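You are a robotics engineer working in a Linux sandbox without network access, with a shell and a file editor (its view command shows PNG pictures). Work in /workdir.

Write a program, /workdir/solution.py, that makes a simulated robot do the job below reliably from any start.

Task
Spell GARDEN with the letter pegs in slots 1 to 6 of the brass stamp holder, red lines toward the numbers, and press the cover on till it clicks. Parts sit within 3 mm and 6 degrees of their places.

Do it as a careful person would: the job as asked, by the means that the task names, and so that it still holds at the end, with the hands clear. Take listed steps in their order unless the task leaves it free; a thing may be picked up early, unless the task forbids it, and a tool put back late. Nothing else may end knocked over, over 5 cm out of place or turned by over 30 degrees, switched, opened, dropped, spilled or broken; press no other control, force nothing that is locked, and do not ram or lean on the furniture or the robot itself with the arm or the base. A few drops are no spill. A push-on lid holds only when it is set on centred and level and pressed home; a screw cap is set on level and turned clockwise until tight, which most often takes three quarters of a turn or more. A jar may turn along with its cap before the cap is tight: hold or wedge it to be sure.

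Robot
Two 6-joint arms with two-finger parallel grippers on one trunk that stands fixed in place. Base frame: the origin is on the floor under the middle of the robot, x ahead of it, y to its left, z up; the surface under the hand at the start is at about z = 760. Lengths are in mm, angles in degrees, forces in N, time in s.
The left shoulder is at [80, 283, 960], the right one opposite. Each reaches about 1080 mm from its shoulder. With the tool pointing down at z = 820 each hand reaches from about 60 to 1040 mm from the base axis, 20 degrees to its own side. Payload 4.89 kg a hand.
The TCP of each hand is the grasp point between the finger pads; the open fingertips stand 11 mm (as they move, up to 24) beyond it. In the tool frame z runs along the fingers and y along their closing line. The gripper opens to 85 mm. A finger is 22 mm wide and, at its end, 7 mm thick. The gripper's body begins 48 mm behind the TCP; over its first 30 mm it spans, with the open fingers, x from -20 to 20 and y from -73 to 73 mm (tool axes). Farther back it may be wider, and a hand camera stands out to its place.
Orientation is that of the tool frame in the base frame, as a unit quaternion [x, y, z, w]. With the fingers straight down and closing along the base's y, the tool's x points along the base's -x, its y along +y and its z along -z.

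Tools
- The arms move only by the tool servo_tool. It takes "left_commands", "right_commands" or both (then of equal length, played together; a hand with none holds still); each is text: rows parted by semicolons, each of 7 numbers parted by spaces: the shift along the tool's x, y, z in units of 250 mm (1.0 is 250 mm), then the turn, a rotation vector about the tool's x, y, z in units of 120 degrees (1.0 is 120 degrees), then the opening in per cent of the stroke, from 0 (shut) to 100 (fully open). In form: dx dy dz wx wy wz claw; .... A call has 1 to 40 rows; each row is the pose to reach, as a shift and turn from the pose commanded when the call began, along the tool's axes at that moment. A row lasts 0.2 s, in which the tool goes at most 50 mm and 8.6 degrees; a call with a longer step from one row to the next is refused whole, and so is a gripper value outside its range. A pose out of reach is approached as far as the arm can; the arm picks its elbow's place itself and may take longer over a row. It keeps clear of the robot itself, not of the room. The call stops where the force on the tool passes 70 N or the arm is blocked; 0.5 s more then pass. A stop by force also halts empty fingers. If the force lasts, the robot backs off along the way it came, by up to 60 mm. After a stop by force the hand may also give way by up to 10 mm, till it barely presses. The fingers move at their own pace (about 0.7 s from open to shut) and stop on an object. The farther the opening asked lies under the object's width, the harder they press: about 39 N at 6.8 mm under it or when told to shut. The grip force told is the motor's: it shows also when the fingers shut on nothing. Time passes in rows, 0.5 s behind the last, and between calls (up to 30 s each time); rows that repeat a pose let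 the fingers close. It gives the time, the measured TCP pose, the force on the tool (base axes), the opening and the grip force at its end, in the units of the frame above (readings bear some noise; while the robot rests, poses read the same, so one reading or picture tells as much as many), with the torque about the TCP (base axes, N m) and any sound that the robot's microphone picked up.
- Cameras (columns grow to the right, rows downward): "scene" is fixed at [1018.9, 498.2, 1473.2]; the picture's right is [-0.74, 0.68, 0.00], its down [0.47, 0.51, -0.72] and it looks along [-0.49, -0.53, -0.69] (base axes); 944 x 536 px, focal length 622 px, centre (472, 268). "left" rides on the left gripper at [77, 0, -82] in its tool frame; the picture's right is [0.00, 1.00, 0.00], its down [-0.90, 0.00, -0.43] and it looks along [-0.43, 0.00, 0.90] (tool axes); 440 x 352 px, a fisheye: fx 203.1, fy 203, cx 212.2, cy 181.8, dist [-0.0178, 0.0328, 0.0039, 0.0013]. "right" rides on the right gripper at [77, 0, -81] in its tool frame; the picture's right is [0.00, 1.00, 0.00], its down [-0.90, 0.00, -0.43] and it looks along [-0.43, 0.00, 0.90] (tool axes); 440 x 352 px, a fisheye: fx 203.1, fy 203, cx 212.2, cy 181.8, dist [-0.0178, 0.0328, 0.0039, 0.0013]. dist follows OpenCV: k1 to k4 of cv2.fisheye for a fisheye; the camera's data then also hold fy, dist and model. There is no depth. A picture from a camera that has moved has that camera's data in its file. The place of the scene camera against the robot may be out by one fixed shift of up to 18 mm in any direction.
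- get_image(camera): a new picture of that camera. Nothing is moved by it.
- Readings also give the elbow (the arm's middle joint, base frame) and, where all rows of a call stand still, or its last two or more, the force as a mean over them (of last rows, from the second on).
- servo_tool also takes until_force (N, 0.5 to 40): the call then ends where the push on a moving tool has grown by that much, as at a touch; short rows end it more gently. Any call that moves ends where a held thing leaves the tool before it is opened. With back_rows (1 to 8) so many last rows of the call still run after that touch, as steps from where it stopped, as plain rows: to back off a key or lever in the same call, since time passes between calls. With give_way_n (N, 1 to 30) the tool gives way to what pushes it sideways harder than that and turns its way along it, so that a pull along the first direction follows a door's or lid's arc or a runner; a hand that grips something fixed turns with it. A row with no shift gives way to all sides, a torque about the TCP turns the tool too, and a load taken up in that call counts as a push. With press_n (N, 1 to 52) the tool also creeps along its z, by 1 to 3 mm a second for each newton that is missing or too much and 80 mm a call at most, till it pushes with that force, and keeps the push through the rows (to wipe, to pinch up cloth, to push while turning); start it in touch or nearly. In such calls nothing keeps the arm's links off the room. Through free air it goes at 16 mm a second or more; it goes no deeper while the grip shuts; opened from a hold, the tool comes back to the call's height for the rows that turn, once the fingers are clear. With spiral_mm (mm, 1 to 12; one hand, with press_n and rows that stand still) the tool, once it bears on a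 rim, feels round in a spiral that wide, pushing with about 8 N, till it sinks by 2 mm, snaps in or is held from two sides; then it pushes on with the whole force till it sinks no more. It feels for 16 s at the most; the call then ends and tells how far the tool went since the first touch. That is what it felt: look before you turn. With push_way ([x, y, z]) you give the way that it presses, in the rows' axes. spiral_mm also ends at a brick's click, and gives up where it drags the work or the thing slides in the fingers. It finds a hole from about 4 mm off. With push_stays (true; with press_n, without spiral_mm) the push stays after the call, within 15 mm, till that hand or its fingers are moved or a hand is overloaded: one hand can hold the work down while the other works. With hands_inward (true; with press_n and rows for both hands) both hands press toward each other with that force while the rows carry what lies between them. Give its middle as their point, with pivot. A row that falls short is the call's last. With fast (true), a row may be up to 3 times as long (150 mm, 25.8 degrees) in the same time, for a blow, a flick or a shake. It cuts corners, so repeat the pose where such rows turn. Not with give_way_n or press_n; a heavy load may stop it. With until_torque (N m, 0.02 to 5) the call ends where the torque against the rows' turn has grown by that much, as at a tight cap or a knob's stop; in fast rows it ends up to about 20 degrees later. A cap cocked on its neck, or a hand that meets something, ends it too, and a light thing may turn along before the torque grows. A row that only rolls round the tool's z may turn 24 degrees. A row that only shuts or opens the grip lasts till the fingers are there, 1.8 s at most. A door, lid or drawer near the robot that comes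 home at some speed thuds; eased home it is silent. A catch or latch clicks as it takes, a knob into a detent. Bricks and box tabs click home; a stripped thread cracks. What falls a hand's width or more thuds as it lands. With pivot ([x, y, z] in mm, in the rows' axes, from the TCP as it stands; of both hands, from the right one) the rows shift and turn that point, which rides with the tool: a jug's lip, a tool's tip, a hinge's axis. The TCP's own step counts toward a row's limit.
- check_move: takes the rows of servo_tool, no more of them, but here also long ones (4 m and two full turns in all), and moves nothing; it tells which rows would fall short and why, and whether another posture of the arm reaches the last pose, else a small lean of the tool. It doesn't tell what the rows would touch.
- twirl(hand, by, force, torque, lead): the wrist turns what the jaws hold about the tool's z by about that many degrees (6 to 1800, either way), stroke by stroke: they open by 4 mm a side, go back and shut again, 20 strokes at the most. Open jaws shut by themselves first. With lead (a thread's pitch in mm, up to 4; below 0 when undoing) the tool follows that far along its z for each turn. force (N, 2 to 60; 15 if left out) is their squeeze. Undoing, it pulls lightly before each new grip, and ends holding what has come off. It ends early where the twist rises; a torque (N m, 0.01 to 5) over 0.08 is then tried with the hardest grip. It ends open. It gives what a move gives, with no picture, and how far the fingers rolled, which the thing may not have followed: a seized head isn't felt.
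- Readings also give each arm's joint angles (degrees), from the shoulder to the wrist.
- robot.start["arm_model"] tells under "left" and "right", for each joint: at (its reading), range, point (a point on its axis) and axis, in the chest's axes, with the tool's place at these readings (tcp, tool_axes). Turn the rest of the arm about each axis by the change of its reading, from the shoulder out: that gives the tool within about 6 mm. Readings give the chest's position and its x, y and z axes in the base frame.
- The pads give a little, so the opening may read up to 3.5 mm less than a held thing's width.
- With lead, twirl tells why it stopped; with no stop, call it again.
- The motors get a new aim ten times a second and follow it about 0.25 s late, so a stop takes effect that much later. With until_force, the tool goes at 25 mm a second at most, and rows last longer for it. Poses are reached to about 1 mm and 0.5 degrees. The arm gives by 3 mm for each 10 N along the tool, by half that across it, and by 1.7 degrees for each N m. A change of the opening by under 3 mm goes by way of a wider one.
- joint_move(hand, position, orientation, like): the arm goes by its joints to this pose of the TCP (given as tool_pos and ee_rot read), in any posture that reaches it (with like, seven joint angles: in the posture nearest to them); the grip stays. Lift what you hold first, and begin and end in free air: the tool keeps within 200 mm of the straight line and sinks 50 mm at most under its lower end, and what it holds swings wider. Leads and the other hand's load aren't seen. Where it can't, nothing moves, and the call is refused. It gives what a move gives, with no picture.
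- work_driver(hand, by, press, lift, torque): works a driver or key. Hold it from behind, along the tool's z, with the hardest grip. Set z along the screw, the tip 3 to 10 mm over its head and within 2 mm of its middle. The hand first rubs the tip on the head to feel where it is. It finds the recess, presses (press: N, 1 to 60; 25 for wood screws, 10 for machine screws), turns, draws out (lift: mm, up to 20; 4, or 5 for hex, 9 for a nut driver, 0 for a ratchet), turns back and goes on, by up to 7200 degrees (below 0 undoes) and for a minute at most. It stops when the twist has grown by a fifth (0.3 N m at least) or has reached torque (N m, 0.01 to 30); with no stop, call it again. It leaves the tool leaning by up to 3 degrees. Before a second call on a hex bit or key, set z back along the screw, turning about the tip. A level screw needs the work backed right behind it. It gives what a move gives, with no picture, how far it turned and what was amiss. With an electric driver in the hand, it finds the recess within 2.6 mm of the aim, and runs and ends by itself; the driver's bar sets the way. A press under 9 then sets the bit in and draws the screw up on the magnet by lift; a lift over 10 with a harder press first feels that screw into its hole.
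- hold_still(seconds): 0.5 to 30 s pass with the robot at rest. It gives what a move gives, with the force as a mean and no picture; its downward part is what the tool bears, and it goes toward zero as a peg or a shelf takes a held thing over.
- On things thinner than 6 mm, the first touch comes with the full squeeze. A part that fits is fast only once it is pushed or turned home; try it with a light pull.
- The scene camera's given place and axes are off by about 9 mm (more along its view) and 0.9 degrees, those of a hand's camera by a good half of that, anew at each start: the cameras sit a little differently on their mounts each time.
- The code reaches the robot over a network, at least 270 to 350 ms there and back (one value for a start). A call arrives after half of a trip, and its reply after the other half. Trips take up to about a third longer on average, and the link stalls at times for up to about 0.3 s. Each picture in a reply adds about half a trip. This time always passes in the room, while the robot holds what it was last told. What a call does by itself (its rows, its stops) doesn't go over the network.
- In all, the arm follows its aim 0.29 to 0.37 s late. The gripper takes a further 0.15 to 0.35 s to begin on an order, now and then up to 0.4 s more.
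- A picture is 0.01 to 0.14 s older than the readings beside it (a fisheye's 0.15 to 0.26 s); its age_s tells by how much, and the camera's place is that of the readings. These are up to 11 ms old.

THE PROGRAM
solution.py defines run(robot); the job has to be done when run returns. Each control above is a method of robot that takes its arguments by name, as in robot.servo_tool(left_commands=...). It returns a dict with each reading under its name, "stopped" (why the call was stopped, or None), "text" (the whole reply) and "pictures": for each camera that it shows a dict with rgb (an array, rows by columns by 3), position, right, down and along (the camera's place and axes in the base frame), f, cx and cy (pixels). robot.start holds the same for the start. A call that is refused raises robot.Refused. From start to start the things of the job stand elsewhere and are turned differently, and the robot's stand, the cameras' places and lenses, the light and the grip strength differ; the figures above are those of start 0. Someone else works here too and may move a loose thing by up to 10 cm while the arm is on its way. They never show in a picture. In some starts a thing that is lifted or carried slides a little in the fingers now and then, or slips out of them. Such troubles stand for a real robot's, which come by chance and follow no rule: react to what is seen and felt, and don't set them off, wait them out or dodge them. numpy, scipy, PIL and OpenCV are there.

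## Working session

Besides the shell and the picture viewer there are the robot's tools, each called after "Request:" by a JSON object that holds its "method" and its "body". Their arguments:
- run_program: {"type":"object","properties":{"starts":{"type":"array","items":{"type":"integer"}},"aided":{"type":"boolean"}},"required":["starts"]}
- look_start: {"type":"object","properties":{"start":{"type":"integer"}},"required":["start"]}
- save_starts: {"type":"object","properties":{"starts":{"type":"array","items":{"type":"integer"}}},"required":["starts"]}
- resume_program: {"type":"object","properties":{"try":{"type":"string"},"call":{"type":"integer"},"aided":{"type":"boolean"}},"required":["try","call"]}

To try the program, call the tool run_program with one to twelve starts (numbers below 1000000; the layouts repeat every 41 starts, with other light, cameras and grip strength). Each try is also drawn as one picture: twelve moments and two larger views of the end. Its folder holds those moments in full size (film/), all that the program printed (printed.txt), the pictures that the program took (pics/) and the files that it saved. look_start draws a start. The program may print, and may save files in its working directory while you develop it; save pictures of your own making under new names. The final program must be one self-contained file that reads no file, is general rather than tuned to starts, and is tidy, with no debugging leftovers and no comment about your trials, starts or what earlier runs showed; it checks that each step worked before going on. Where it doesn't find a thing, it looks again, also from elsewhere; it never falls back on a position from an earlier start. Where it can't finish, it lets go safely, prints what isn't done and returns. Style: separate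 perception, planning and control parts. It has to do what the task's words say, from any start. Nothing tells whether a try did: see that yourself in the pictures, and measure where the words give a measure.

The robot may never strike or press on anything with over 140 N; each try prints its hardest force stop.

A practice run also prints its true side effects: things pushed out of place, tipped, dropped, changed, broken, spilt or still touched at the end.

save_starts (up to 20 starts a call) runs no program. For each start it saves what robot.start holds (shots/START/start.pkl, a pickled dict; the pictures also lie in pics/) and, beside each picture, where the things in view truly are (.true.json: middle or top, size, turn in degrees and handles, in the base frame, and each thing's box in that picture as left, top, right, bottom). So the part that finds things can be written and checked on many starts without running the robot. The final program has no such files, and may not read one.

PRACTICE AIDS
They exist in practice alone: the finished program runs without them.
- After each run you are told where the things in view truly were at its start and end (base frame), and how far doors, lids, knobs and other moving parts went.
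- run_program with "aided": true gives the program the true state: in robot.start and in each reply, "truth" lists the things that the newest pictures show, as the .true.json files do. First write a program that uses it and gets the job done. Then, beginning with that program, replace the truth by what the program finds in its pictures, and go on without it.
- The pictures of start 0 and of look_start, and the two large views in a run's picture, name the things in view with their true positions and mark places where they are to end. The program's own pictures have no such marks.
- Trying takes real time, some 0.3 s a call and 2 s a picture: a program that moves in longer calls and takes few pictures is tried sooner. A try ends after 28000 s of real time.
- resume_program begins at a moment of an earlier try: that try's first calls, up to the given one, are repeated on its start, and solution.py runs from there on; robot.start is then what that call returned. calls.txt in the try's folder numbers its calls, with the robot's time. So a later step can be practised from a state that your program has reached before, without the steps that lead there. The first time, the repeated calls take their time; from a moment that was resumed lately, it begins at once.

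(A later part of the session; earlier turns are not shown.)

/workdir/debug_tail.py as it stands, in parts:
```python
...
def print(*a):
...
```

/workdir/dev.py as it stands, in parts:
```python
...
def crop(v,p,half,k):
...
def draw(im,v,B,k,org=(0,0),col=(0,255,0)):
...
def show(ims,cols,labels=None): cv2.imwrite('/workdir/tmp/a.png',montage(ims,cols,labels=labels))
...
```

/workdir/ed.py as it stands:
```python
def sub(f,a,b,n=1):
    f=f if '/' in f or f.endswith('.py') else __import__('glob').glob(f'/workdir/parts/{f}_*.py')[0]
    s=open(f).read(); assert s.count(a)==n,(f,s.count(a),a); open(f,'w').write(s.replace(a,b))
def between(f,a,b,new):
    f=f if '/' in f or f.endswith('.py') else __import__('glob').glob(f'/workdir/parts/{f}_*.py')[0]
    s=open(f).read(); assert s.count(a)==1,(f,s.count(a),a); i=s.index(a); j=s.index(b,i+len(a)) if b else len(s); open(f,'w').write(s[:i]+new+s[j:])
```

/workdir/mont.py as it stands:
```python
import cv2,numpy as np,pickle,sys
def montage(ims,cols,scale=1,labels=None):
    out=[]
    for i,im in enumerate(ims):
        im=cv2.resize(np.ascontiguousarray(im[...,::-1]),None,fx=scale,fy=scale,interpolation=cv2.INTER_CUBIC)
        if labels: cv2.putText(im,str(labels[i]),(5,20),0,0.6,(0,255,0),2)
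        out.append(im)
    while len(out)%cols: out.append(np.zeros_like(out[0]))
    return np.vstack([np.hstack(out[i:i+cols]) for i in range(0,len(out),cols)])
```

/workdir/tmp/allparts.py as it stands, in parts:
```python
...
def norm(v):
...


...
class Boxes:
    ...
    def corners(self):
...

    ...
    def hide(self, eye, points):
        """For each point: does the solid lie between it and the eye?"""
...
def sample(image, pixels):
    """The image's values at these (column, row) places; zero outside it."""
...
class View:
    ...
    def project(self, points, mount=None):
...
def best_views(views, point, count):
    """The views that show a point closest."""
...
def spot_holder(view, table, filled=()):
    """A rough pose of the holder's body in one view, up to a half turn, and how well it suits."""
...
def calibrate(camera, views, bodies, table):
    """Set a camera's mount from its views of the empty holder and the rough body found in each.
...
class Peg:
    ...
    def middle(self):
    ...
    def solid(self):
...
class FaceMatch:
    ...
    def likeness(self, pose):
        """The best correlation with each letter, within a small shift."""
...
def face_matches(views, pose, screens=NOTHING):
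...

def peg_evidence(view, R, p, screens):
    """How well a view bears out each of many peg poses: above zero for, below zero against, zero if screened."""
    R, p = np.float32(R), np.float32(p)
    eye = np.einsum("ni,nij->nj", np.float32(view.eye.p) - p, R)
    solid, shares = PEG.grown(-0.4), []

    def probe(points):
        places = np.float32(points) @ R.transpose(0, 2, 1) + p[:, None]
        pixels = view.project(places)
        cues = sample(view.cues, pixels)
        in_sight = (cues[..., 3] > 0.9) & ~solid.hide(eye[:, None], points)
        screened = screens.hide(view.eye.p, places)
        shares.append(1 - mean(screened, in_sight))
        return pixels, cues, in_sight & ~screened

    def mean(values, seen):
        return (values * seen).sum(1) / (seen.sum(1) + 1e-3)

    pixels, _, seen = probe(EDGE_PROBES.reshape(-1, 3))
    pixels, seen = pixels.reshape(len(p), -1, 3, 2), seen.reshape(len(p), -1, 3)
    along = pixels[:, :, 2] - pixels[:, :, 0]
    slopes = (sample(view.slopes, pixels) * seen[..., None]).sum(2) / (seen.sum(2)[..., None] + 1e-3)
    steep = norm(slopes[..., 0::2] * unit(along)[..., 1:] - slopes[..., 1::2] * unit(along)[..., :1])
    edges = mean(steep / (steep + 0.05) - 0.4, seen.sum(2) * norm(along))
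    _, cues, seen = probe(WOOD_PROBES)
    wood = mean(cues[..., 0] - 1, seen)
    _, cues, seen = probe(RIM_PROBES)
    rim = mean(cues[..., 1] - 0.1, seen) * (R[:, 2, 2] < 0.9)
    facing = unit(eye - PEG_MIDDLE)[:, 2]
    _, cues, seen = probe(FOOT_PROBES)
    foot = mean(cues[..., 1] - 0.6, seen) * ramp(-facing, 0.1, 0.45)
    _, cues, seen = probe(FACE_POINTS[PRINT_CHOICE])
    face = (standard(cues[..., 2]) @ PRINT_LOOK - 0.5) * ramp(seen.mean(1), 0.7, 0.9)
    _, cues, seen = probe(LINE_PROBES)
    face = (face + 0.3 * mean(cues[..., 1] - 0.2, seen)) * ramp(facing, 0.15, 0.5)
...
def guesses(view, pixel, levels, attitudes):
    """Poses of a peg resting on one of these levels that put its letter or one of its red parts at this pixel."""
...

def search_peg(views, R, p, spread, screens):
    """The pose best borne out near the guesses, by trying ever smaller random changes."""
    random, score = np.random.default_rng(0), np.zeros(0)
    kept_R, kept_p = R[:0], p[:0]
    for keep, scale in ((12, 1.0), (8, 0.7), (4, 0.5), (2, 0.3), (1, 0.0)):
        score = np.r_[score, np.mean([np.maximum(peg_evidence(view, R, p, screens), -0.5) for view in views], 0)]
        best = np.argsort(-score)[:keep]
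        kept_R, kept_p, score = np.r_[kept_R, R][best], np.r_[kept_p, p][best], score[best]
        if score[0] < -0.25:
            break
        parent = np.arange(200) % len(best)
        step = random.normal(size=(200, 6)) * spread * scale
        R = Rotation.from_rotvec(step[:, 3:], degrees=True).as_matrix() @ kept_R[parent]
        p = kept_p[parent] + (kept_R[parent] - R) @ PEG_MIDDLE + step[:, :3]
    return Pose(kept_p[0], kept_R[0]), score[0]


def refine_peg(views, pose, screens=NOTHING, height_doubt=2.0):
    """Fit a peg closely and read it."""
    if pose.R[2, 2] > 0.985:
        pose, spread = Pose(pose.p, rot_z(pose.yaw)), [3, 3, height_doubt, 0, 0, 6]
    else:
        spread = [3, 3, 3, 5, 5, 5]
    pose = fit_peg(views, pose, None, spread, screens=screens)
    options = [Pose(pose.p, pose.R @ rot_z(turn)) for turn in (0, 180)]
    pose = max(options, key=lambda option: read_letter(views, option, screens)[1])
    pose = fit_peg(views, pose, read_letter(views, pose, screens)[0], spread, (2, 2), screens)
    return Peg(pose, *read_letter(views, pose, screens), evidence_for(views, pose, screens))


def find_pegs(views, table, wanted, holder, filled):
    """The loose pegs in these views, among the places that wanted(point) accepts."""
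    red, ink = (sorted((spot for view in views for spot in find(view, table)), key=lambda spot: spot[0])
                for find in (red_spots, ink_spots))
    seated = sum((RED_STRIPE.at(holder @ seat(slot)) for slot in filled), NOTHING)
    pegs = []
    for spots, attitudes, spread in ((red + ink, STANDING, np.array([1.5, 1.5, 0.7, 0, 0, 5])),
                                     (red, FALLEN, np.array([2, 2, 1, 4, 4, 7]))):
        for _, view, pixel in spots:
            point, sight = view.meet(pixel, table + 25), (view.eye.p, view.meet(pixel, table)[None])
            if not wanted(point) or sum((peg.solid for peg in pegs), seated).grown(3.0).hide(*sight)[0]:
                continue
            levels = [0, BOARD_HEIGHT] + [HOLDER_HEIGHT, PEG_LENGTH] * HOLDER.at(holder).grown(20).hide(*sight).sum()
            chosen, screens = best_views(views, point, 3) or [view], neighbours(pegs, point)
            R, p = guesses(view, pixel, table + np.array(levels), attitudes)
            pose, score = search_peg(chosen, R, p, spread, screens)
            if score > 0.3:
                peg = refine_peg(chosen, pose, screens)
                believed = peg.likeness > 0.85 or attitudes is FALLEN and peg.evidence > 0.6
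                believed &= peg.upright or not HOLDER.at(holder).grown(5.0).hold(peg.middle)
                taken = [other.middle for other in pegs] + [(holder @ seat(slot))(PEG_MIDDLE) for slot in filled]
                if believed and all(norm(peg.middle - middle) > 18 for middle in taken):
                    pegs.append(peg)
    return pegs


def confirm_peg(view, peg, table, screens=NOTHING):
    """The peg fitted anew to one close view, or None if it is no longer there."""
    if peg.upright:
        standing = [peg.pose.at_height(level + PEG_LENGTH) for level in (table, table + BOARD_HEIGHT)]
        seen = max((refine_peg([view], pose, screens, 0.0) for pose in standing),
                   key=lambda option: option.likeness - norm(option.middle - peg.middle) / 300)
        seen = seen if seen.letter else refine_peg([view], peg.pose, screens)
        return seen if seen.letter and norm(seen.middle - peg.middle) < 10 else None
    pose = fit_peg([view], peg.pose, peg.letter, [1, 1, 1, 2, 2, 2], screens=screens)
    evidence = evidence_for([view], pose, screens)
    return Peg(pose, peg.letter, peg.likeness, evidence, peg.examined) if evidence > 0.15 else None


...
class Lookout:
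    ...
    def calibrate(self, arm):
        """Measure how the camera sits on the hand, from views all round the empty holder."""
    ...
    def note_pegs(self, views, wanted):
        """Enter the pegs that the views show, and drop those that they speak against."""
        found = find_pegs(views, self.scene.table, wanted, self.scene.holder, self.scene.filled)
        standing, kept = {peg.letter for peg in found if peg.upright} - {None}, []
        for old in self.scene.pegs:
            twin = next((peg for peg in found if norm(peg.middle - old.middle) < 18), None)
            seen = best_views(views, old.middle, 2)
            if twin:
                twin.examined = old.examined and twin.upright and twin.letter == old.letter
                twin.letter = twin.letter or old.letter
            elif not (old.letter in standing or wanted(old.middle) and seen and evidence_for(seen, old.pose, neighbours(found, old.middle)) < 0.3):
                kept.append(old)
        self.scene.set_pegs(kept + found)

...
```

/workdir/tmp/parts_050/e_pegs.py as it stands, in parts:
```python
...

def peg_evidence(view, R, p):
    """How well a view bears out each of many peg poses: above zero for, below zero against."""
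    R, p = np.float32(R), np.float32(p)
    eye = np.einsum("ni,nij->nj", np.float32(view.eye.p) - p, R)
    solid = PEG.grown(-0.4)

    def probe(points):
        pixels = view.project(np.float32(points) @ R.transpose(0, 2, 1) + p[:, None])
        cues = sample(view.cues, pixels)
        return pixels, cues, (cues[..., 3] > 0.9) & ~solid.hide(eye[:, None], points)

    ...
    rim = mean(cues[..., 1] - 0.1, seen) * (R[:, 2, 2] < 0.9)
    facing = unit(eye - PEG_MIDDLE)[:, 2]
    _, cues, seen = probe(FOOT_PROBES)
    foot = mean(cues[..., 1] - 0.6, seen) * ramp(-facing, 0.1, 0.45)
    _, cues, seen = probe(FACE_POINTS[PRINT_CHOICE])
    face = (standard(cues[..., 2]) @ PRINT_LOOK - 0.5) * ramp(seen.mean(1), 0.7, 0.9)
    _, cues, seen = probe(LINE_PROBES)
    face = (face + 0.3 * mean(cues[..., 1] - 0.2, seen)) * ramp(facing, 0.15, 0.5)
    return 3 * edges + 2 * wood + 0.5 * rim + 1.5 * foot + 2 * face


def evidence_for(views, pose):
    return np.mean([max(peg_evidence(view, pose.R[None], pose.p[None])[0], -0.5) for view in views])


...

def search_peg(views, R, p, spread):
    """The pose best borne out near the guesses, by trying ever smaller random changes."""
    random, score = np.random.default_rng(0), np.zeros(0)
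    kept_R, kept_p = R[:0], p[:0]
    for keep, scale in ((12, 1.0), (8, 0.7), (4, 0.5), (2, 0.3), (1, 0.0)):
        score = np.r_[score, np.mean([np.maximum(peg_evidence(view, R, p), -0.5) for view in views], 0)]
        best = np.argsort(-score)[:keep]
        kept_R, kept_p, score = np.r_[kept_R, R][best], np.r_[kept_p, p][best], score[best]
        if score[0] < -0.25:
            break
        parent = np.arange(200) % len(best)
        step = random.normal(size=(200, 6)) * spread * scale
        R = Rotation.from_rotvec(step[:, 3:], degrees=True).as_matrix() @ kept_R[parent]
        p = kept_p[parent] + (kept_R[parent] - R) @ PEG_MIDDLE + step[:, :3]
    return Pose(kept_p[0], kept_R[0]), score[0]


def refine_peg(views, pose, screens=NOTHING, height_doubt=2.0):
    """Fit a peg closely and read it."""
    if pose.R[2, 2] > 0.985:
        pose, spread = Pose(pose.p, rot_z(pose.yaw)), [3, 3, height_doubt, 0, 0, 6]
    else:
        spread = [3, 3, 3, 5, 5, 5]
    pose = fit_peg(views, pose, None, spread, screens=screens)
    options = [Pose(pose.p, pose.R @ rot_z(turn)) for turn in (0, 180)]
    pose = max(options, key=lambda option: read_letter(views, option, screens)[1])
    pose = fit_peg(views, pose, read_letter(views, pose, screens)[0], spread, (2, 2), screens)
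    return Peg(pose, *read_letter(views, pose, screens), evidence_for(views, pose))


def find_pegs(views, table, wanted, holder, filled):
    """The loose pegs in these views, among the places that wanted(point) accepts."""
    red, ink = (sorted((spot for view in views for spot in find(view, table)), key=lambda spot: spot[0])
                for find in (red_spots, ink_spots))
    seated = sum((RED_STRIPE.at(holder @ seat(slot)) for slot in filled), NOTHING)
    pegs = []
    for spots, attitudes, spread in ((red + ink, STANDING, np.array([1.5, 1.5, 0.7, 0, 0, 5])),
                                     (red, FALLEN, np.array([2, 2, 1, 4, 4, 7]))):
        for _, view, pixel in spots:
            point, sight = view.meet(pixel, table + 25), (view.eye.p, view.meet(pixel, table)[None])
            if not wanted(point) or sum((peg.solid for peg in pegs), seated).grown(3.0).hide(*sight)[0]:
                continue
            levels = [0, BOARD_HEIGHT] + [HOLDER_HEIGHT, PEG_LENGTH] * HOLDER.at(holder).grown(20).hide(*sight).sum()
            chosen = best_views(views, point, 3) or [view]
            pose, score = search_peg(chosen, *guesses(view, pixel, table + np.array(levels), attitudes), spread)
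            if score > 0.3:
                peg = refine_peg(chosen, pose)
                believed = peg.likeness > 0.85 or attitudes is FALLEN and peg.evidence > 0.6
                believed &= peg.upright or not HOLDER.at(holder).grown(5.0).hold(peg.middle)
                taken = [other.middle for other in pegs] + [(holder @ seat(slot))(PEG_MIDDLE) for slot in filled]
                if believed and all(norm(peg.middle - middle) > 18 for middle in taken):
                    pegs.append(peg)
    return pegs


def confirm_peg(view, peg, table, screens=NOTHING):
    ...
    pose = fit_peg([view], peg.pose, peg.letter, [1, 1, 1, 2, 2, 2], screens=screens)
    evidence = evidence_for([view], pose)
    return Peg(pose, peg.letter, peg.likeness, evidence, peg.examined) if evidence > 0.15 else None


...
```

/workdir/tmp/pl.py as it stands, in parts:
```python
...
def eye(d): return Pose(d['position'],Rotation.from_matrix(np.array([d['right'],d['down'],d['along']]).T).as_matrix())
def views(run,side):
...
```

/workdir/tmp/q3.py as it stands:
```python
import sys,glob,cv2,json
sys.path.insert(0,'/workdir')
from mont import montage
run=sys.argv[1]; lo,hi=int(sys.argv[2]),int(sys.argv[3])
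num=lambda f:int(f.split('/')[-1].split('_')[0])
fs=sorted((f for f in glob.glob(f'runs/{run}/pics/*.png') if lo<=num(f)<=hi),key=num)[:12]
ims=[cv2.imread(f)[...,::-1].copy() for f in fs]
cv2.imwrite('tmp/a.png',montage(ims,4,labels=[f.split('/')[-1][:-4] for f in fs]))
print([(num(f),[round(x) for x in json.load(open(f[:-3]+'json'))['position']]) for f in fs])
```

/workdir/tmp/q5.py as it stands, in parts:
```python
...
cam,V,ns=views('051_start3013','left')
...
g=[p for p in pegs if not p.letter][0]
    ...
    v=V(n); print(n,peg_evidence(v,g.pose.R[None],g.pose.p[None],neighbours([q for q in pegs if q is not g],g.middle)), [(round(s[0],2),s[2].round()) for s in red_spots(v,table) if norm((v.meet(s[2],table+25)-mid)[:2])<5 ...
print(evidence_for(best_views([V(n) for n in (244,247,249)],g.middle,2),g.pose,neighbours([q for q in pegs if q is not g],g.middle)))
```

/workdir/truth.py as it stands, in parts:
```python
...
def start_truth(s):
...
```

```bash
cd /workdir; cp tmp/parts_050/e_pegs* tmp/parts_050/h_job* parts/; cat > tmp/e1.py <<'EOF'
from ed import *
sub('e','''def peg_evidence(view, R, p):
    """How well a view bears out each of many peg poses: above zero for, below zero against."""
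''','''def peg_evidence(view, R, p, screens):
    """How well a view bears out each of many peg poses (above zero for, below against), and its say in that."""
''')
sub('e','''    def probe(points):
        pixels = view.project(np.float32(points) @ R.transpose(0, 2, 1) + p[:, None])
        cues = sample(view.cues, pixels)
        return pixels, cues, (cues[..., 3] > 0.9) & ~solid.hide(eye[:, None], points)

    def mean(values, seen):
        return (values * seen).sum(1) / (seen.sum(1) + 1e-3)

    pixels, _, seen = probe(EDGE_PROBES.reshape(-1, 3))
''','''    def probe(points, screens=screens):
        places = np.float32(points) @ R.transpose(0, 2, 1) + p[:, None]
        pixels = view.project(places)
        cues = sample(view.cues, pixels)
        hidden = solid.hide(eye[:, None], points) | screens.hide(view.eye.p, places)
        return pixels, cues, (cues[..., 3] > 0.9) & ~hidden

    def mean(values, seen):
        return (values * seen).sum(1) / (seen.sum(1) + 1e-3)

    pixels, _, seen = probe(EDGE_PROBES.reshape(-1, 3))
''')
sub('e','''    wood = mean(cues[..., 0] - 1, seen)
''','''    wood, unscreened = mean(cues[..., 0] - 1, seen), (seen.sum(1) + 1) / (probe(WOOD_PROBES, NOTHING)[2].sum(1) + 1)
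''')
sub('e','''    return 3 * edges + 2 * wood + 0.5 * rim + 1.5 * foot + 2 * face
''','''    return np.maximum(3 * edges + 2 * wood + 0.5 * rim + 1.5 * foot + 2 * face, -0.5), unscreened ** 4
''')
sub('e','''def evidence_for(views, pose):
    return np.mean([max(peg_evidence(view, pose.R[None], pose.p[None])[0], -0.5) for view in views])
''','''def joint_evidence(views, R, p, screens):
    evidence, say = np.swapaxes([peg_evidence(view, R, p, screens) for view in views], 0, 1)
    return (evidence * say).sum(0) / np.maximum(say.sum(0), 0.5)


def evidence_for(views, pose, screens):
    return joint_evidence(views, pose.R[None], pose.p[None], screens)[0]


def neighbours(pegs, point):
    """Those pegs that are near enough to a point to screen a peg there."""
    return sum((peg.solid for peg in pegs if norm((peg.middle - point)[:2]) < 75), NOTHING)
''')
sub('e','def search_peg(views, R, p, spread):','def search_peg(views, R, p, spread, screens):')
sub('e','np.mean([np.maximum(peg_evidence(view, R, p), -0.5) for view in views], 0)','joint_evidence(views, R, p, screens)')
sub('e','evidence_for(views, pose))\n','evidence_for(views, pose, screens))\n')
sub('e','''            chosen = best_views(views, point, 3) or [view]
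            pose, score = search_peg(chosen, *guesses(view, pixel, table + np.array(levels), attitudes), spread)
            if score > 0.3:
                peg = refine_peg(chosen, pose)
''','''            chosen, screens = best_views(views, point, 3) or [view], neighbours(pegs, point)
            R, p = guesses(view, pixel, table + np.array(levels), attitudes)
            pose, score = search_peg(chosen, R, p, spread, screens)
            if score > 0.3:
                peg = refine_peg(chosen, pose, screens)
''')
sub('e','evidence = evidence_for([view], pose)','evidence = evidence_for([view], pose, screens)')
sub('h','''            seen = best_views(views, old.middle, 2)
            if twin:
                twin.examined = old.examined and twin.upright and twin.letter == old.letter
                twin.letter = twin.letter or old.letter
            elif not (old.letter in standing or wanted(old.middle) and seen and evidence_for(seen, old.pose) < 0.3):
                kept.append(old)
''','''            seen = best_views(views, old.middle, 3) if wanted(old.middle) else []
            gone = seen and evidence_for(seen, old.pose, neighbours(found, old.middle)) < 0.3
            if twin:
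                twin.examined = old.examined and twin.upright and twin.letter == old.letter
                twin.letter = twin.letter or old.letter
            elif not gone and old.letter not in standing:
                kept.append(old)
''')
EOF
PYTHONPATH=.:tmp:$PYTHONPATH python tmp/e1.py
sed -i 's/g.middle,2),g.pose,/g.middle,3),g.pose,/' tmp/q5.py
time PYTHONPATH=.:tmp:$PYTHONPATH python tmp/q5.py; cat debug_tail.py | head -80; cat faults.py; cat buildf.sh
```

```text
[702.87 -75.87 779.13] -89.38680350699103 0.9848484848484849
[226, 228, 230, 237, 239, 241, 244, 247, 249, 260, 262, 264, 266, 268, 270, 287, 289, 291, 293, 295, 297, 300, 302, 304, 306, 308, 310]
(237, 239, 241) S [662. 143. 786.] 0.96 1.33 [0. 0. 1.]
(237, 239, 241) T [603. 184. 785.] 0.96 0.86 [0. 0. 1.]
(237, 239, 241) None [588. 156. 776.] 0.00 1.38 [ 0.41  0.9  -0.13]
(244, 247, 249) S [662. 143. 786.] 0.98 1.55 [0. 0. 1.]
(244, 247, 249) T [603. 183. 786.] 0.99 1.25 [0. 0. 1.]
(244, 247, 249) D [605. 250. 786.] 0.98 1.87 [0. 0. 1.]
(244, 247, 249) None [587. 155. 777.] 0.00 0.63 [0.41 0.9  0.1 ]
237 (array([1.53]), array([1.])) [(np.float64(1.35), array([324., 157.]))]
239 (array([1.33]), array([1.])) [(np.float64(1.18), array([289.,  56.])), (np.float64(1.28), array([327.,  77.]))]
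241 (array([1.27]), array([1.])) [(np.float64(1.15), array([234., 155.])), (np.float64(1.25), array([266., 180.]))]
244 (array([0.12]), array([0.61])) [(np.float64(0.76), array([196., 149.])), (np.float64(0.83), array([223., 174.]))]
247 (array([0.9]), array([1.])) [(np.float64(0.83), array([216., 118.])), (np.float64(0.79), array([210., 175.]))]
249 (array([0.22]), array([0.78])) [(np.float64(0.78), array([237., 155.])), (np.float64(0.82), array([199., 174.]))]
0.4776558633159744


# ---------------------------------------------------------------- development logging
import pickle as _pickle, time as _time, builtins as _builtins, traceback as _tb, functools as _ft, re as _re
np.set_printoptions(precision=2, suppress=True, linewidth=200)
_LOG = dict(views=[], calls=[], start=None); _STATE = dict(t=0.0, truth={}, depth=0, job=None)
def note(*a):
    with open("notes.txt", "a") as f: _builtins.print("%6.1f" % _STATE["t"], " " * _STATE["depth"], *a, file=f)
def print(*a):
    note("PRINT", *a); _builtins.print(*[str(x)[:150] for x in a])
def _fmt(x):
    if isinstance(x, Pose): return "<%s yaw %.1f z%s>" % (x.p, x.yaw, x.R[:, 2])
    if isinstance(x, Peg): return "Peg(%s mid %s yaw %.1f z%s like %.2f ev %.2f)" % (x.letter, x.middle, x.pose.yaw, x.pose.R[:, 2], x.likeness, x.evidence)
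    if isinstance(x, Arm): return x.side
    if isinstance(x, View): return "view%s" % getattr(x, "n", "")
    if isinstance(x, Pickup): return "Pickup(%s w%.0f open %.0f cost %.1f %s)" % (x.side, x.grip.width, x.opening, x.cost, _fmt(x.grip.tool))
    if isinstance(x, (list, tuple)): return "[" + ("\n            " if x and isinstance(x[0], Peg) else " ").join(_fmt(y) for y in x) + "]"
    if isinstance(x, (float, np.floating)): return "%.2f" % x
    if isinstance(x, (int, str, bool, dict, type(None), np.ndarray, np.bool_)): return str(x)
    return "_"
def _trace(owner, name, args=True, brief=False):
    f = owner[name] if isinstance(owner, dict) else getattr(owner, name)
    @_ft.wraps(f)
    def g(*a, **k):
        if not brief: note(">", name, _fmt([x for x in a if _fmt(x) != "_"]) if args else "")
        _STATE["depth"] += 1; t = _time.process_time()
        try: r = f(*a, **k)
        finally: _STATE["depth"] -= 1
        if brief or r is not None: note("<", name, _fmt(r), "cpu %.1f" % (_time.process_time() - t))
        return r
    if isinstance(owner, dict): owner[name] = g
    else: setattr(owner, name, g)
for _owner, _names in ((Job, "set_letter restore pick_peg insert check_seated proofread set_cover pick_cover press_on take put_down fit_in"),
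                       (Lookout, "find_holder calibrate survey search_around examine examine_cover candidate")):
    for _n in _names.split():
        if hasattr(_owner, _n): _trace(_owner, _n)
for _n in "calibrate find_pegs find_cover find_holder track_holder confirm_peg find_held_peg find_held_cover letters_seated".split():
    if _n in globals(): _trace(globals(), _n, brief=True)
_trace(Planner, "regrip", brief=True)
_photo = Arm.photograph
def _photograph(self):
    v = _photo(self); v.n = len(_LOG["views"]); job = _STATE["job"]; pic = _STATE["pic"]
    stack = [f.name for f in _tb.extract_stack() if f.name not in ("g", "_photograph")][-6:]
    _LOG["views"].append(dict(side=self.side, pic=pic, pose=(v.tool.p, v.tool.R), width=self.read("grip_width"), tag="/".join(stack), t=_STATE["t"],
                              mount=(self.camera.mount.p, self.camera.mount.R), truth=_STATE.get("seen"), filled=job.scene.filled,
                              holder=job.scene.holder and (job.scene.holder.p, job.scene.holder.R), grip=self.grip and (self.grip.tool.p, self.grip.tool.R)))
    note("view%d" % v.n, self.side, "/".join(stack[-3:]), v.tool.p)
    return v
Arm.photograph = _photograph
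_play = Arm.play
def _logged_play(self, poses, **o):
    try: return _play(self, poses, **o)
    finally:
        r = self.reading; extra = [l[:110] for l in r["text"].split("\n") if not _re.match("left|right|chest|time", l)]
        if o or extra or len(poses) == 1:
            note("  .", self.side, len(poses), o, self.pose.p, "err", self.pose.p - poses[-1].p, "F", self.read("contact_force"), "M", self.read("moment"), "w", self.read("grip_width"), self.read("finger_force"), extra)
Arm.play = _logged_play
class _Proxy:
    def __init__(self, robot): self.robot, self.start, self.Refused = robot, robot.start, robot.Refused
    def __getattr__(self, name):
        def call(**k):
            r = getattr(self.robot, name)(**k); _STATE["t"] = r.get("time") or _STATE["t"]
            _LOG["calls"].append((name, k, r))
            if name == "get_image": _STATE["pic"] = r["pictures"][k["camera"]]; _STATE["seen"] = r.get("truth")
            for t in r.get("truth") or []:
                t = {"yaw": 0, "tilt": 0, "foot_top_z": 0, "centre": [0, 0, 0], **t}
                old = _STATE["truth"].get(t["name"]); _STATE["truth"][t["name"]] = t
                if old and (norm(np.array(old["centre"]) - t["centre"]) > 1.5 or abs(wrap(old["yaw"] - t["yaw"])) > 1.5 or old["tilt"] != t["tilt"]):
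                    note("    TRUE", t["name"], t["centre"], "yaw", t["yaw"], "tilt", t["tilt"], t["foot_top_z"])
            return r
        return call
_init = Job.__init__
def _job_init(self, robot): _init(self, robot); _STATE["job"] = self
Job.__init__ = _job_init
_run = run
def run(robot):
    _LOG["start"] = dict(robot.start); t0 = _time.time()
    try: _run(_Proxy(robot))
    except BaseException: note(_tb.format_exc()); raise
    finally:


# ---------------------------------------------------------------- practice only: let go on purpose
# FAULTS: thing -> list of (phase, argument); each is used once
FAULTS = __FAULTS__
def _let_go(arm):
    note("FAULT: letting go at", arm.pose.p); grip = arm.grip
    arm.opening = grip.width + 12; arm.grip = None; arm.play([arm.aim]); arm.losses.append(arm.pose.p)
    raise Trouble(f"the {arm.side} hand lost what it held (on purpose)", arm.pose.p)
_fit_in = Job.fit_in
def _faulty_fit_in(self, arm, place, depth, slack):
    name = "cover" if arm.grip.solid is COVER else self.letter_in_hand
    if FAULTS.get(name):
        kind, height, shift, turn = FAULTS[name].pop(0)
        if kind == "holder":
            self.arms.go(arm, self.above(arm, place, SAFE_HEIGHT - HOLDER_HEIGHT + depth)); self.sight(arm)
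            self.arms.go(arm, self.above(arm, place @ Pose(shift, rot(turn)), height))
        elif kind == "moving":
            self.arms.go(arm, arm.aim.at_height(self.scene.table + TRAVEL_HEIGHT))
            poses = line(arm.aim, Pose(arm.aim.p + shift, rot(turn) @ arm.aim.R), 45.0); poses += poses[-1:] * 2
            steps = [arm.aim.inv() @ pose for pose in poses]
            rows = [np.r_[s.p / 250, turn_of(s.R) / 120, 100 * (arm.opening if i < height else 45) / FULL_OPENING] for i, s in enumerate(steps)]
            arm.reading = arm.robot.servo_tool(**{arm.side + "_commands": "; ".join(" ".join(f"{v:.6f}" for v in r) for r in rows)}); arm.aim = arm.pose
        elif kind == "side":
            cover = arm.aim @ arm.grip.tool.inv()
            self.arms.go(arm, arm.aim.shifted(height * UP)); self.arms.go(arm, (cover @ Pose(R=rot(np.array(turn) * .8))).shifted(height * UP) @ arm.grip.tool)
        elif kind == "here":
            self.arms.go(arm, Pose(arm.aim.p + shift + height * UP, rot(turn) @ arm.aim.R))
        else:
            self.arms.go(arm, Pose(self.scene.peg(kind).pose.p + shift + (height + 50) * UP, rot(turn) @ arm.aim.R))
        _let_go(arm)
    return _fit_in(self, arm, place, depth, slack)
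Job.fit_in = _faulty_fit_in
_job_init2 = Job.__init__
def _patient(self, robot): _job_init2(self, robot); self.patience = 30
Job.__init__ = _patient
if FAULTS.get("only_cover"):
    def _do(self):
        self.persist(self.lookout.first_survey, tries=2)
        self.covered = self.persist(self.set_cover, tries=FAULTS["only_cover"])
    Job.do = _do
#!/bin/bash
# buildf.sh 'python dict of faults'
cd /workdir; ./build.sh >/dev/null; python - "$1" <<'P'
import sys
open('solution.py','a').write(open('faults.py').read().replace('__FAULTS__',sys.argv[1]))
P
python -m py_compile solution.py && wc -l solution.py
real	0m9.410s
user	0m9.474s
sys	0m0.140s
```

```bash
cd /workdir; cat >> tmp/q5.py <<'EOF'
ims=[]
for n in (244,247,249):
    v=V(n); im,org=crop(v,g.middle,55,5)
    draw(im,v,g.solid,5,org)
    for q in pegs:
        if q.letter=='T': draw(im,v,q.solid,5,org,(0,0,255))
    ims.append(im)
show(ims,3)
EOF
PYTHONPATH=.:tmp:$PYTHONPATH python tmp/q5.py >/dev/null
```

```text
(no output)
```

View /workdir/tmp/a.png

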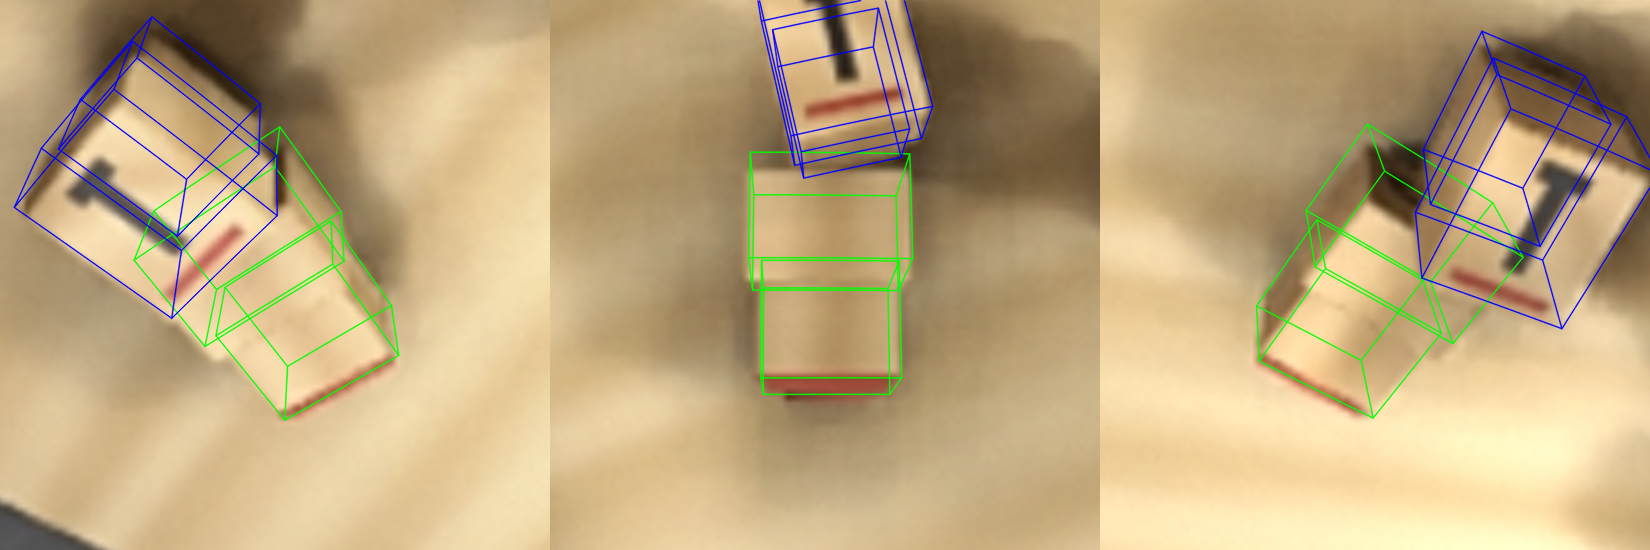

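```bash
cd /workdir; cat > tmp/e2.py <<'EOF'
from ed import *
sub('e','''    def probe(points, screens=screens):
        places = np.float32(points) @ R.transpose(0, 2, 1) + p[:, None]
        pixels = view.project(places)
''','''    def placed(points):
        return np.float32(points) @ R.transpose(0, 2, 1) + p[:, None]

    def probe(points):
        pixels = view.project(placed(points))
''')
sub('e','screens.hide(view.eye.p, places)','screens.hide(view.eye.p, placed(points))')
sub('e','''    wood, unscreened = mean(cues[..., 0] - 1, seen), (seen.sum(1) + 1) / (probe(WOOD_PROBES, NOTHING)[2].sum(1) + 1)
''','''    wood = mean(cues[..., 0] - 1, seen)
''')
sub('e','''    return np.maximum(3 * edges''','''    unscreened = 1 - screens.hide(view.eye.p, placed(solid.corners.reshape(-1, 3))).mean(1)
    return np.maximum(3 * edges''')
EOF
PYTHONPATH=.:tmp:$PYTHONPATH python tmp/e2.py; time PYTHONPATH=.:tmp:$PYTHONPATH python tmp/q5.py; ls t*.py | tail -30 | xargs grep -l find_pegs; sed -n 1,60p t67.py
```

```text
[702.87 -75.87 779.13] -89.38680350699103 0.9848484848484849
[226, 228, 230, 237, 239, 241, 244, 247, 249, 260, 262, 264, 266, 268, 270, 287, 289, 291, 293, 295, 297, 300, 302, 304, 306, 308, 310]
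(237, 239, 241) S [662. 143. 786.] 0.96 1.33 [0. 0. 1.]
(237, 239, 241) T [603. 184. 785.] 0.96 0.86 [0. 0. 1.]
(237, 239, 241) None [588. 156. 776.] 0.00 1.38 [ 0.41  0.9  -0.13]
(244, 247, 249) S [662. 143. 786.] 0.98 1.55 [0. 0. 1.]
(244, 247, 249) T [603. 183. 786.] 0.99 1.25 [0. 0. 1.]
(244, 247, 249) D [605. 250. 786.] 0.98 1.87 [0. 0. 1.]
(244, 247, 249) None [587. 155. 777.] 0.00 0.68 [0.41 0.9  0.1 ]
237 (array([1.53]), array([1.])) [(np.float64(1.35), array([324., 157.]))]
239 (array([1.33]), array([1.])) [(np.float64(1.18), array([289.,  56.])), (np.float64(1.28), array([327.,  77.]))]
241 (array([1.27]), array([1.])) [(np.float64(1.15), array([234., 155.])), (np.float64(1.25), array([266., 180.]))]
244 (array([0.12]), array([0.44])) [(np.float64(0.76), array([196., 149.])), (np.float64(0.83), array([223., 174.]))]
247 (array([0.9]), array([1.])) [(np.float64(0.83), array([216., 118.])), (np.float64(0.79), array([210., 175.]))]
249 (array([0.22]), array([0.44])) [(np.float64(0.78), array([237., 155.])), (np.float64(0.82), array([199., 174.]))]
0.5594349817268383
t59.py
t66.py
from dev import *
V=load('033_start123')
v=[v for v in V if 'check_seated' in v.tag][0]
h=track_holder(v,v.holder,v.filled+(2,)); print(v.n,v.holder.p,v.holder.yaw,h and (h.p,h.yaw))
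h=h or v.holder
peg=refine_peg([v],h@seat(2)); print(peg.letter,peg.likeness,peg.pose.p,peg.pose.yaw,(h@seat(2)).p,peg.pose.apart(h@seat(2)))
for m in face_matches([v],peg.pose): print(dict(zip(GLYPHS,m.likeness(peg.pose).round(3))),m.sharpness)
im=whole(v,2); draw(im,v,peg.solid,2); show([im],1)
real	0m9.817s
user	0m9.784s
sys	0m0.192s
```

```bash
cd /workdir; cat t66.py; cat truth.py; python - <<'EOF'
from truth import start_truth
import numpy as np
for s in range(41):
    T=start_truth(s)
    L=[(k[7].upper(),np.round(t['centre']).astype(int).tolist(),t.get('tilt')) for k,t in T.items() if 'peg' in k and (t.get('tilt') or 0)>20]
    print(s,len([k for k in T if 'peg' in k]),L)
EOF
```

```text
from dev import *
V=load('032_start123')
mid=np.array([624,-266,781.])
ims=[];lab=[]
for n in (63,64,65,66,67,76,79,80):
    v=V[n]; im,org=crop(v,mid,45,3.4); ims.append(im); 
    pose=Pose(mid,np.eye(3))
    lab.append(f'{n}')
show(ims,4,lab)
for ns in ((63,64,65),(66,67),(79,80)):
    vs=[V[n] for n in ns]
    pegs=find_pegs(vs,760,lambda p:norm((p-mid)[:2])<75,V[66].holder,V[66].filled)
    print(ns,[(p.letter,p.middle,p.pose.R[:,2],round(p.evidence,2)) for p in pegs])
    if ns[0]==63: keep=[p for p in pegs if not p.letter][0]
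    print([round(evidence_for([v],keep.pose),2) for v in vs],[v.n for v in best_views(vs,mid,2)])
import json
def start_truth(s):
    T={}
    for c in ['scene','left','right']:
        for t in json.load(open(f'shots/{s}/pics/000_{c}.true.json'))['things']: T.setdefault(t['name'],t)
    return T
0 9 [('G', [828, 206, 773], 81), ('A', [733, 104, 770], 90), ('R', [641, -420, 778], 180)]
1 9 []
2 9 [('E', [698, 174, 773], 90)]
3 9 [('R', [752, -248, 770], 90), ('N', [589, -313, 770], 90)]
4 9 [('N', [480, -233, 773], 90)]
5 9 [('D', [508, 163, 773], 90)]
6 9 [('G', [799, 290, 771], 84), ('R', [541, -173, 770], 90)]
7 9 []
8 9 [('D', [547, 511, 773], 82), ('N', [587, -240, 770], 90)]
9 9 []
10 9 [('R', [562, -146, 770], 90), ('E', [598, 329, 770], 90), ('N', [483, -273, 773], 82)]
11 9 []
12 9 [('G', [561, 518, 773], 90)]
13 9 [('A', [477, 305, 770], 90), ('E', [555, 471, 770], 90)]
14 9 [('G', [701, 45, 770], 90), ('E', [763, 201, 772], 83)]
15 9 [('R', [593, -53, 770], 90), ('N', [671, -50, 770], 90)]
16 9 [('D', [594, 341, 770], 90), ('N', [596, -388, 773], 90)]
17 9 [('R', [799, -233, 773], 82)]
18 9 [('R', [651, 68, 773], 82)]
19 9 [('G', [624, 84, 770], 90)]
20 9 [('G', [730, 178, 770], 90), ('E', [645, 296, 773], 90)]
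21 9 [('G', [481, 311, 770], 90), ('A', [722, 394, 773], 90), ('R', [756, -226, 773], 82)]
22 9 [('A', [821, 232, 773], 90), ('D', [541, 110, 773], 82), ('N', [534, -193, 770], 90)]
23 9 [('N', [481, -381, 773], 90)]
24 9 [('A', [629, 329, 773], 90)]
25 9 [('R', [524, -274, 770], 90), ('D', [488, 261, 770], 90), ('E', [501, 328, 770], 90)]
26 9 []
27 9 [('R', [567, -395, 770], 90), ('N', [479, -146, 773], 90)]
28 9 [('E', [593, 69, 770], 90)]
29 9 []
30 9 [('A', [704, 447, 773], 90), ('D', [586, 426, 773], 90)]
31 9 [('A', [795, 451, 770], 90)]
32 9 [('G', [600, 414, 773], 90)]
33 9 [('R', [625, -301, 770], 90), ('E', [750, 361, 771], 84)]
34 9 []
35 9 []
36 9 [('N', [624, -74, 778], 50)]
37 9 [('N', [569, -276, 770], 90)]
38 9 [('A', [760, 152, 770], 90), ('N', [829, -254, 773], 82)]
39 9 [('R', [681, -54, 770], 90), ('N', [693, -339, 773], 82)]
40 9 [('R', [594, -386, 770], 90), ('E', [741, 204, 770], 90), ('N', [752, -305, 770], 90)]
```

```bash
cd /workdir; PYTHONPATH=.:tmp:$PYTHONPATH python tmp/q3.py 051_start3013 68 105
```

```text
[(70, [533, -340, 1004]), (72, [724, -340, 1007]), (77, [792, 121, 910]), (82, [798, 217, 910]), (85, [667, 373, 910]), (87, [655, 273, 941]), (90, [580, 345, 910]), (92, [631, -21, 999]), (94, [491, 154, 1003]), (97, [779, 151, 1000]), (99, [630, 350, 1002]), (101, [492, 541, 1004])]
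```

View /workdir/tmp/a.png

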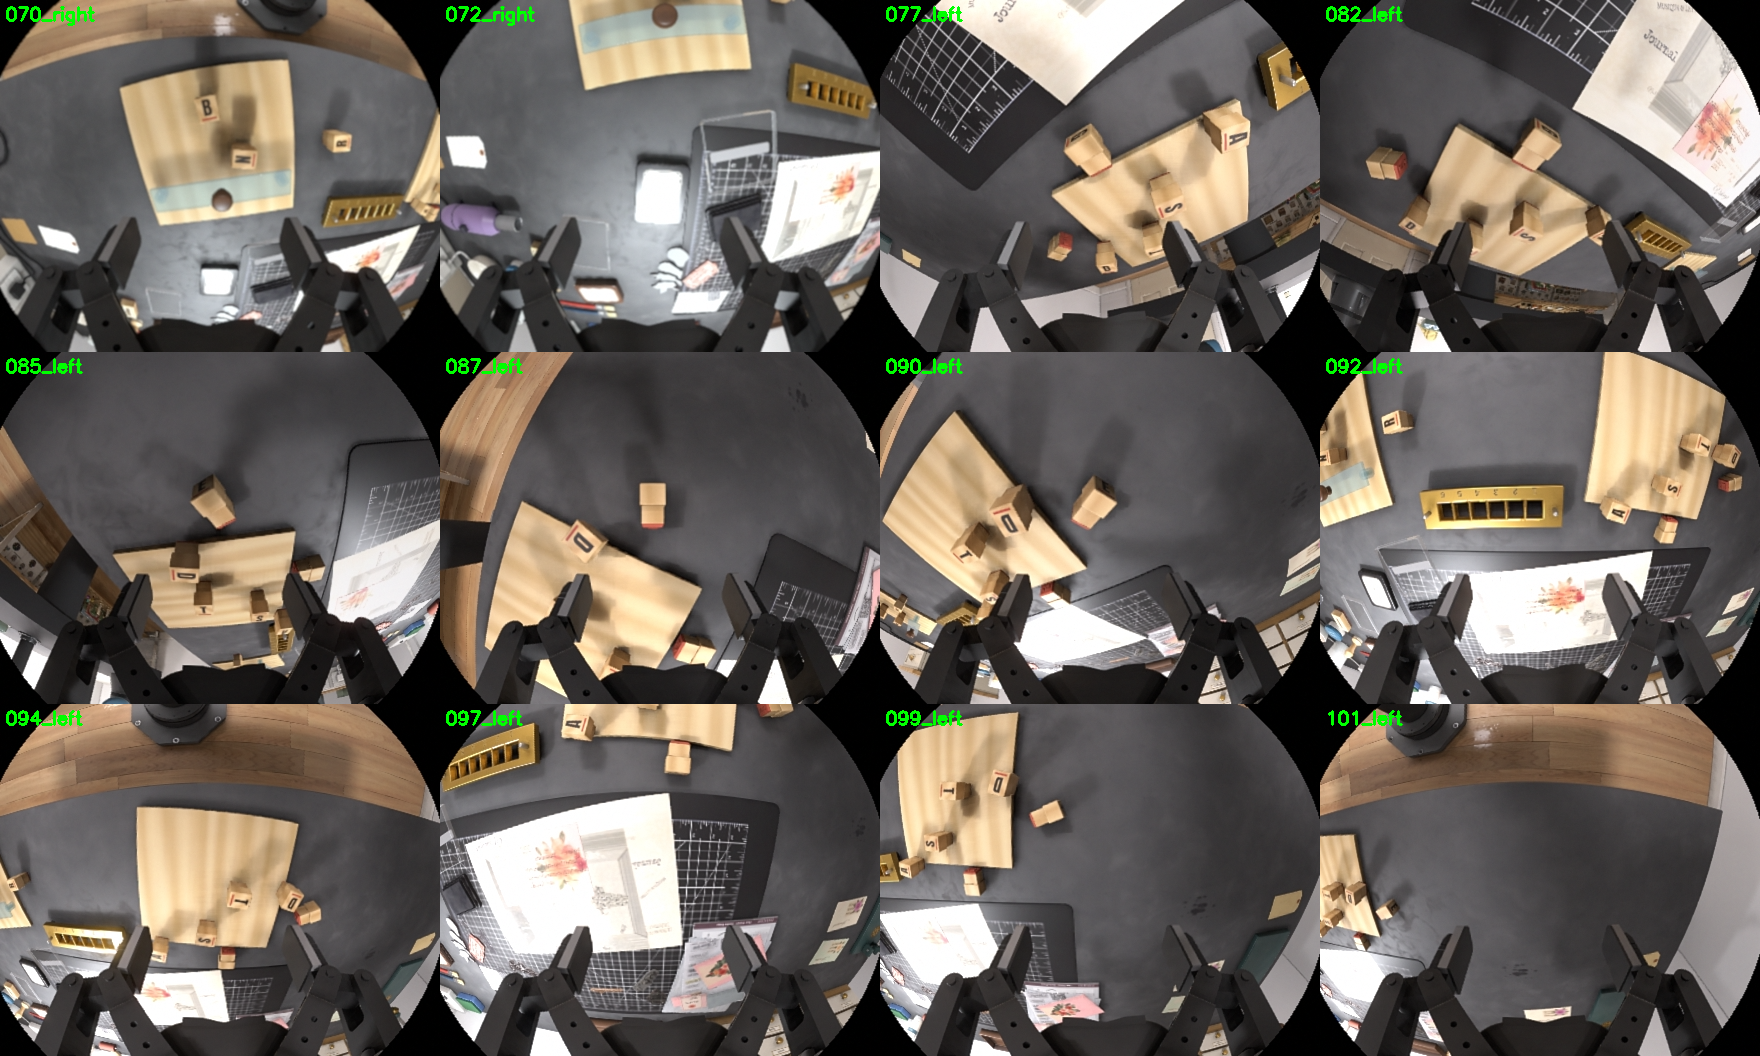

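```bash
cd /workdir; cat > tmp/q6.py <<'EOF'
from pl import *
cam,V,ns=views('051_start3013','left')
vs=[V(n) for n in (6,9,11,14,16,19,22)]
bodies=[spot_holder(v,760)[0] for v in vs]
holder,share=calibrate(cam,vs,bodies,760)
table=holder.p[2]-HOLDER_HEIGHT
mid=np.array([730,178,770.])
views_=[V(n) for n in (77,82)]
pegs=find_pegs(views_,table,lambda p:norm((p-mid)[:2])<75,holder,())
ims=[]
for p in pegs:
    print(p.letter,p.middle.round(),'%.2f %.2f'%(p.likeness,p.evidence),p.pose.R.T.round(2))
    if norm(p.middle-mid)<20:
        for m in face_matches(views_,p.pose): print(dict(zip(GLYPHS,m.likeness(p.pose).round(2))),m.sharpness)
        for v in views_:
            im,org=crop(v,p.middle,40,7); ims.append(im.copy()); draw(im,v,p.solid,7,org); ims.append(im)
show(ims,4)
EOF
PYTHONPATH=.:tmp:$PYTHONPATH python tmp/q6.py
```

```text
Traceback (most recent call last):
  File "/workdir/tmp/q6.py", line 17, in <module>
    show(ims,4)
    ~~~~^^^^^^^
  File "/workdir/dev.py", line 57, in show
    def show(ims,cols,labels=None): cv2.imwrite('/workdir/tmp/a.png',montage(ims,cols,labels=labels))
                                                                     ~~~~~~~^^^^^^^^^^^^^^^^^^^^^^^^
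  File "/workdir/mont.py", line 9, in montage
    return np.vstack([np.hstack(out[i:i+cols]) for i in range(0,len(out),cols)])
           ~~~~~~~~~^^^^^^^^^^^^^^^^^^^^^^^^^^^^^^^^^^^^^^^^^^^^^^^^^^^^^^^^^^^^
ValueError: need at least one array to concatenate
```

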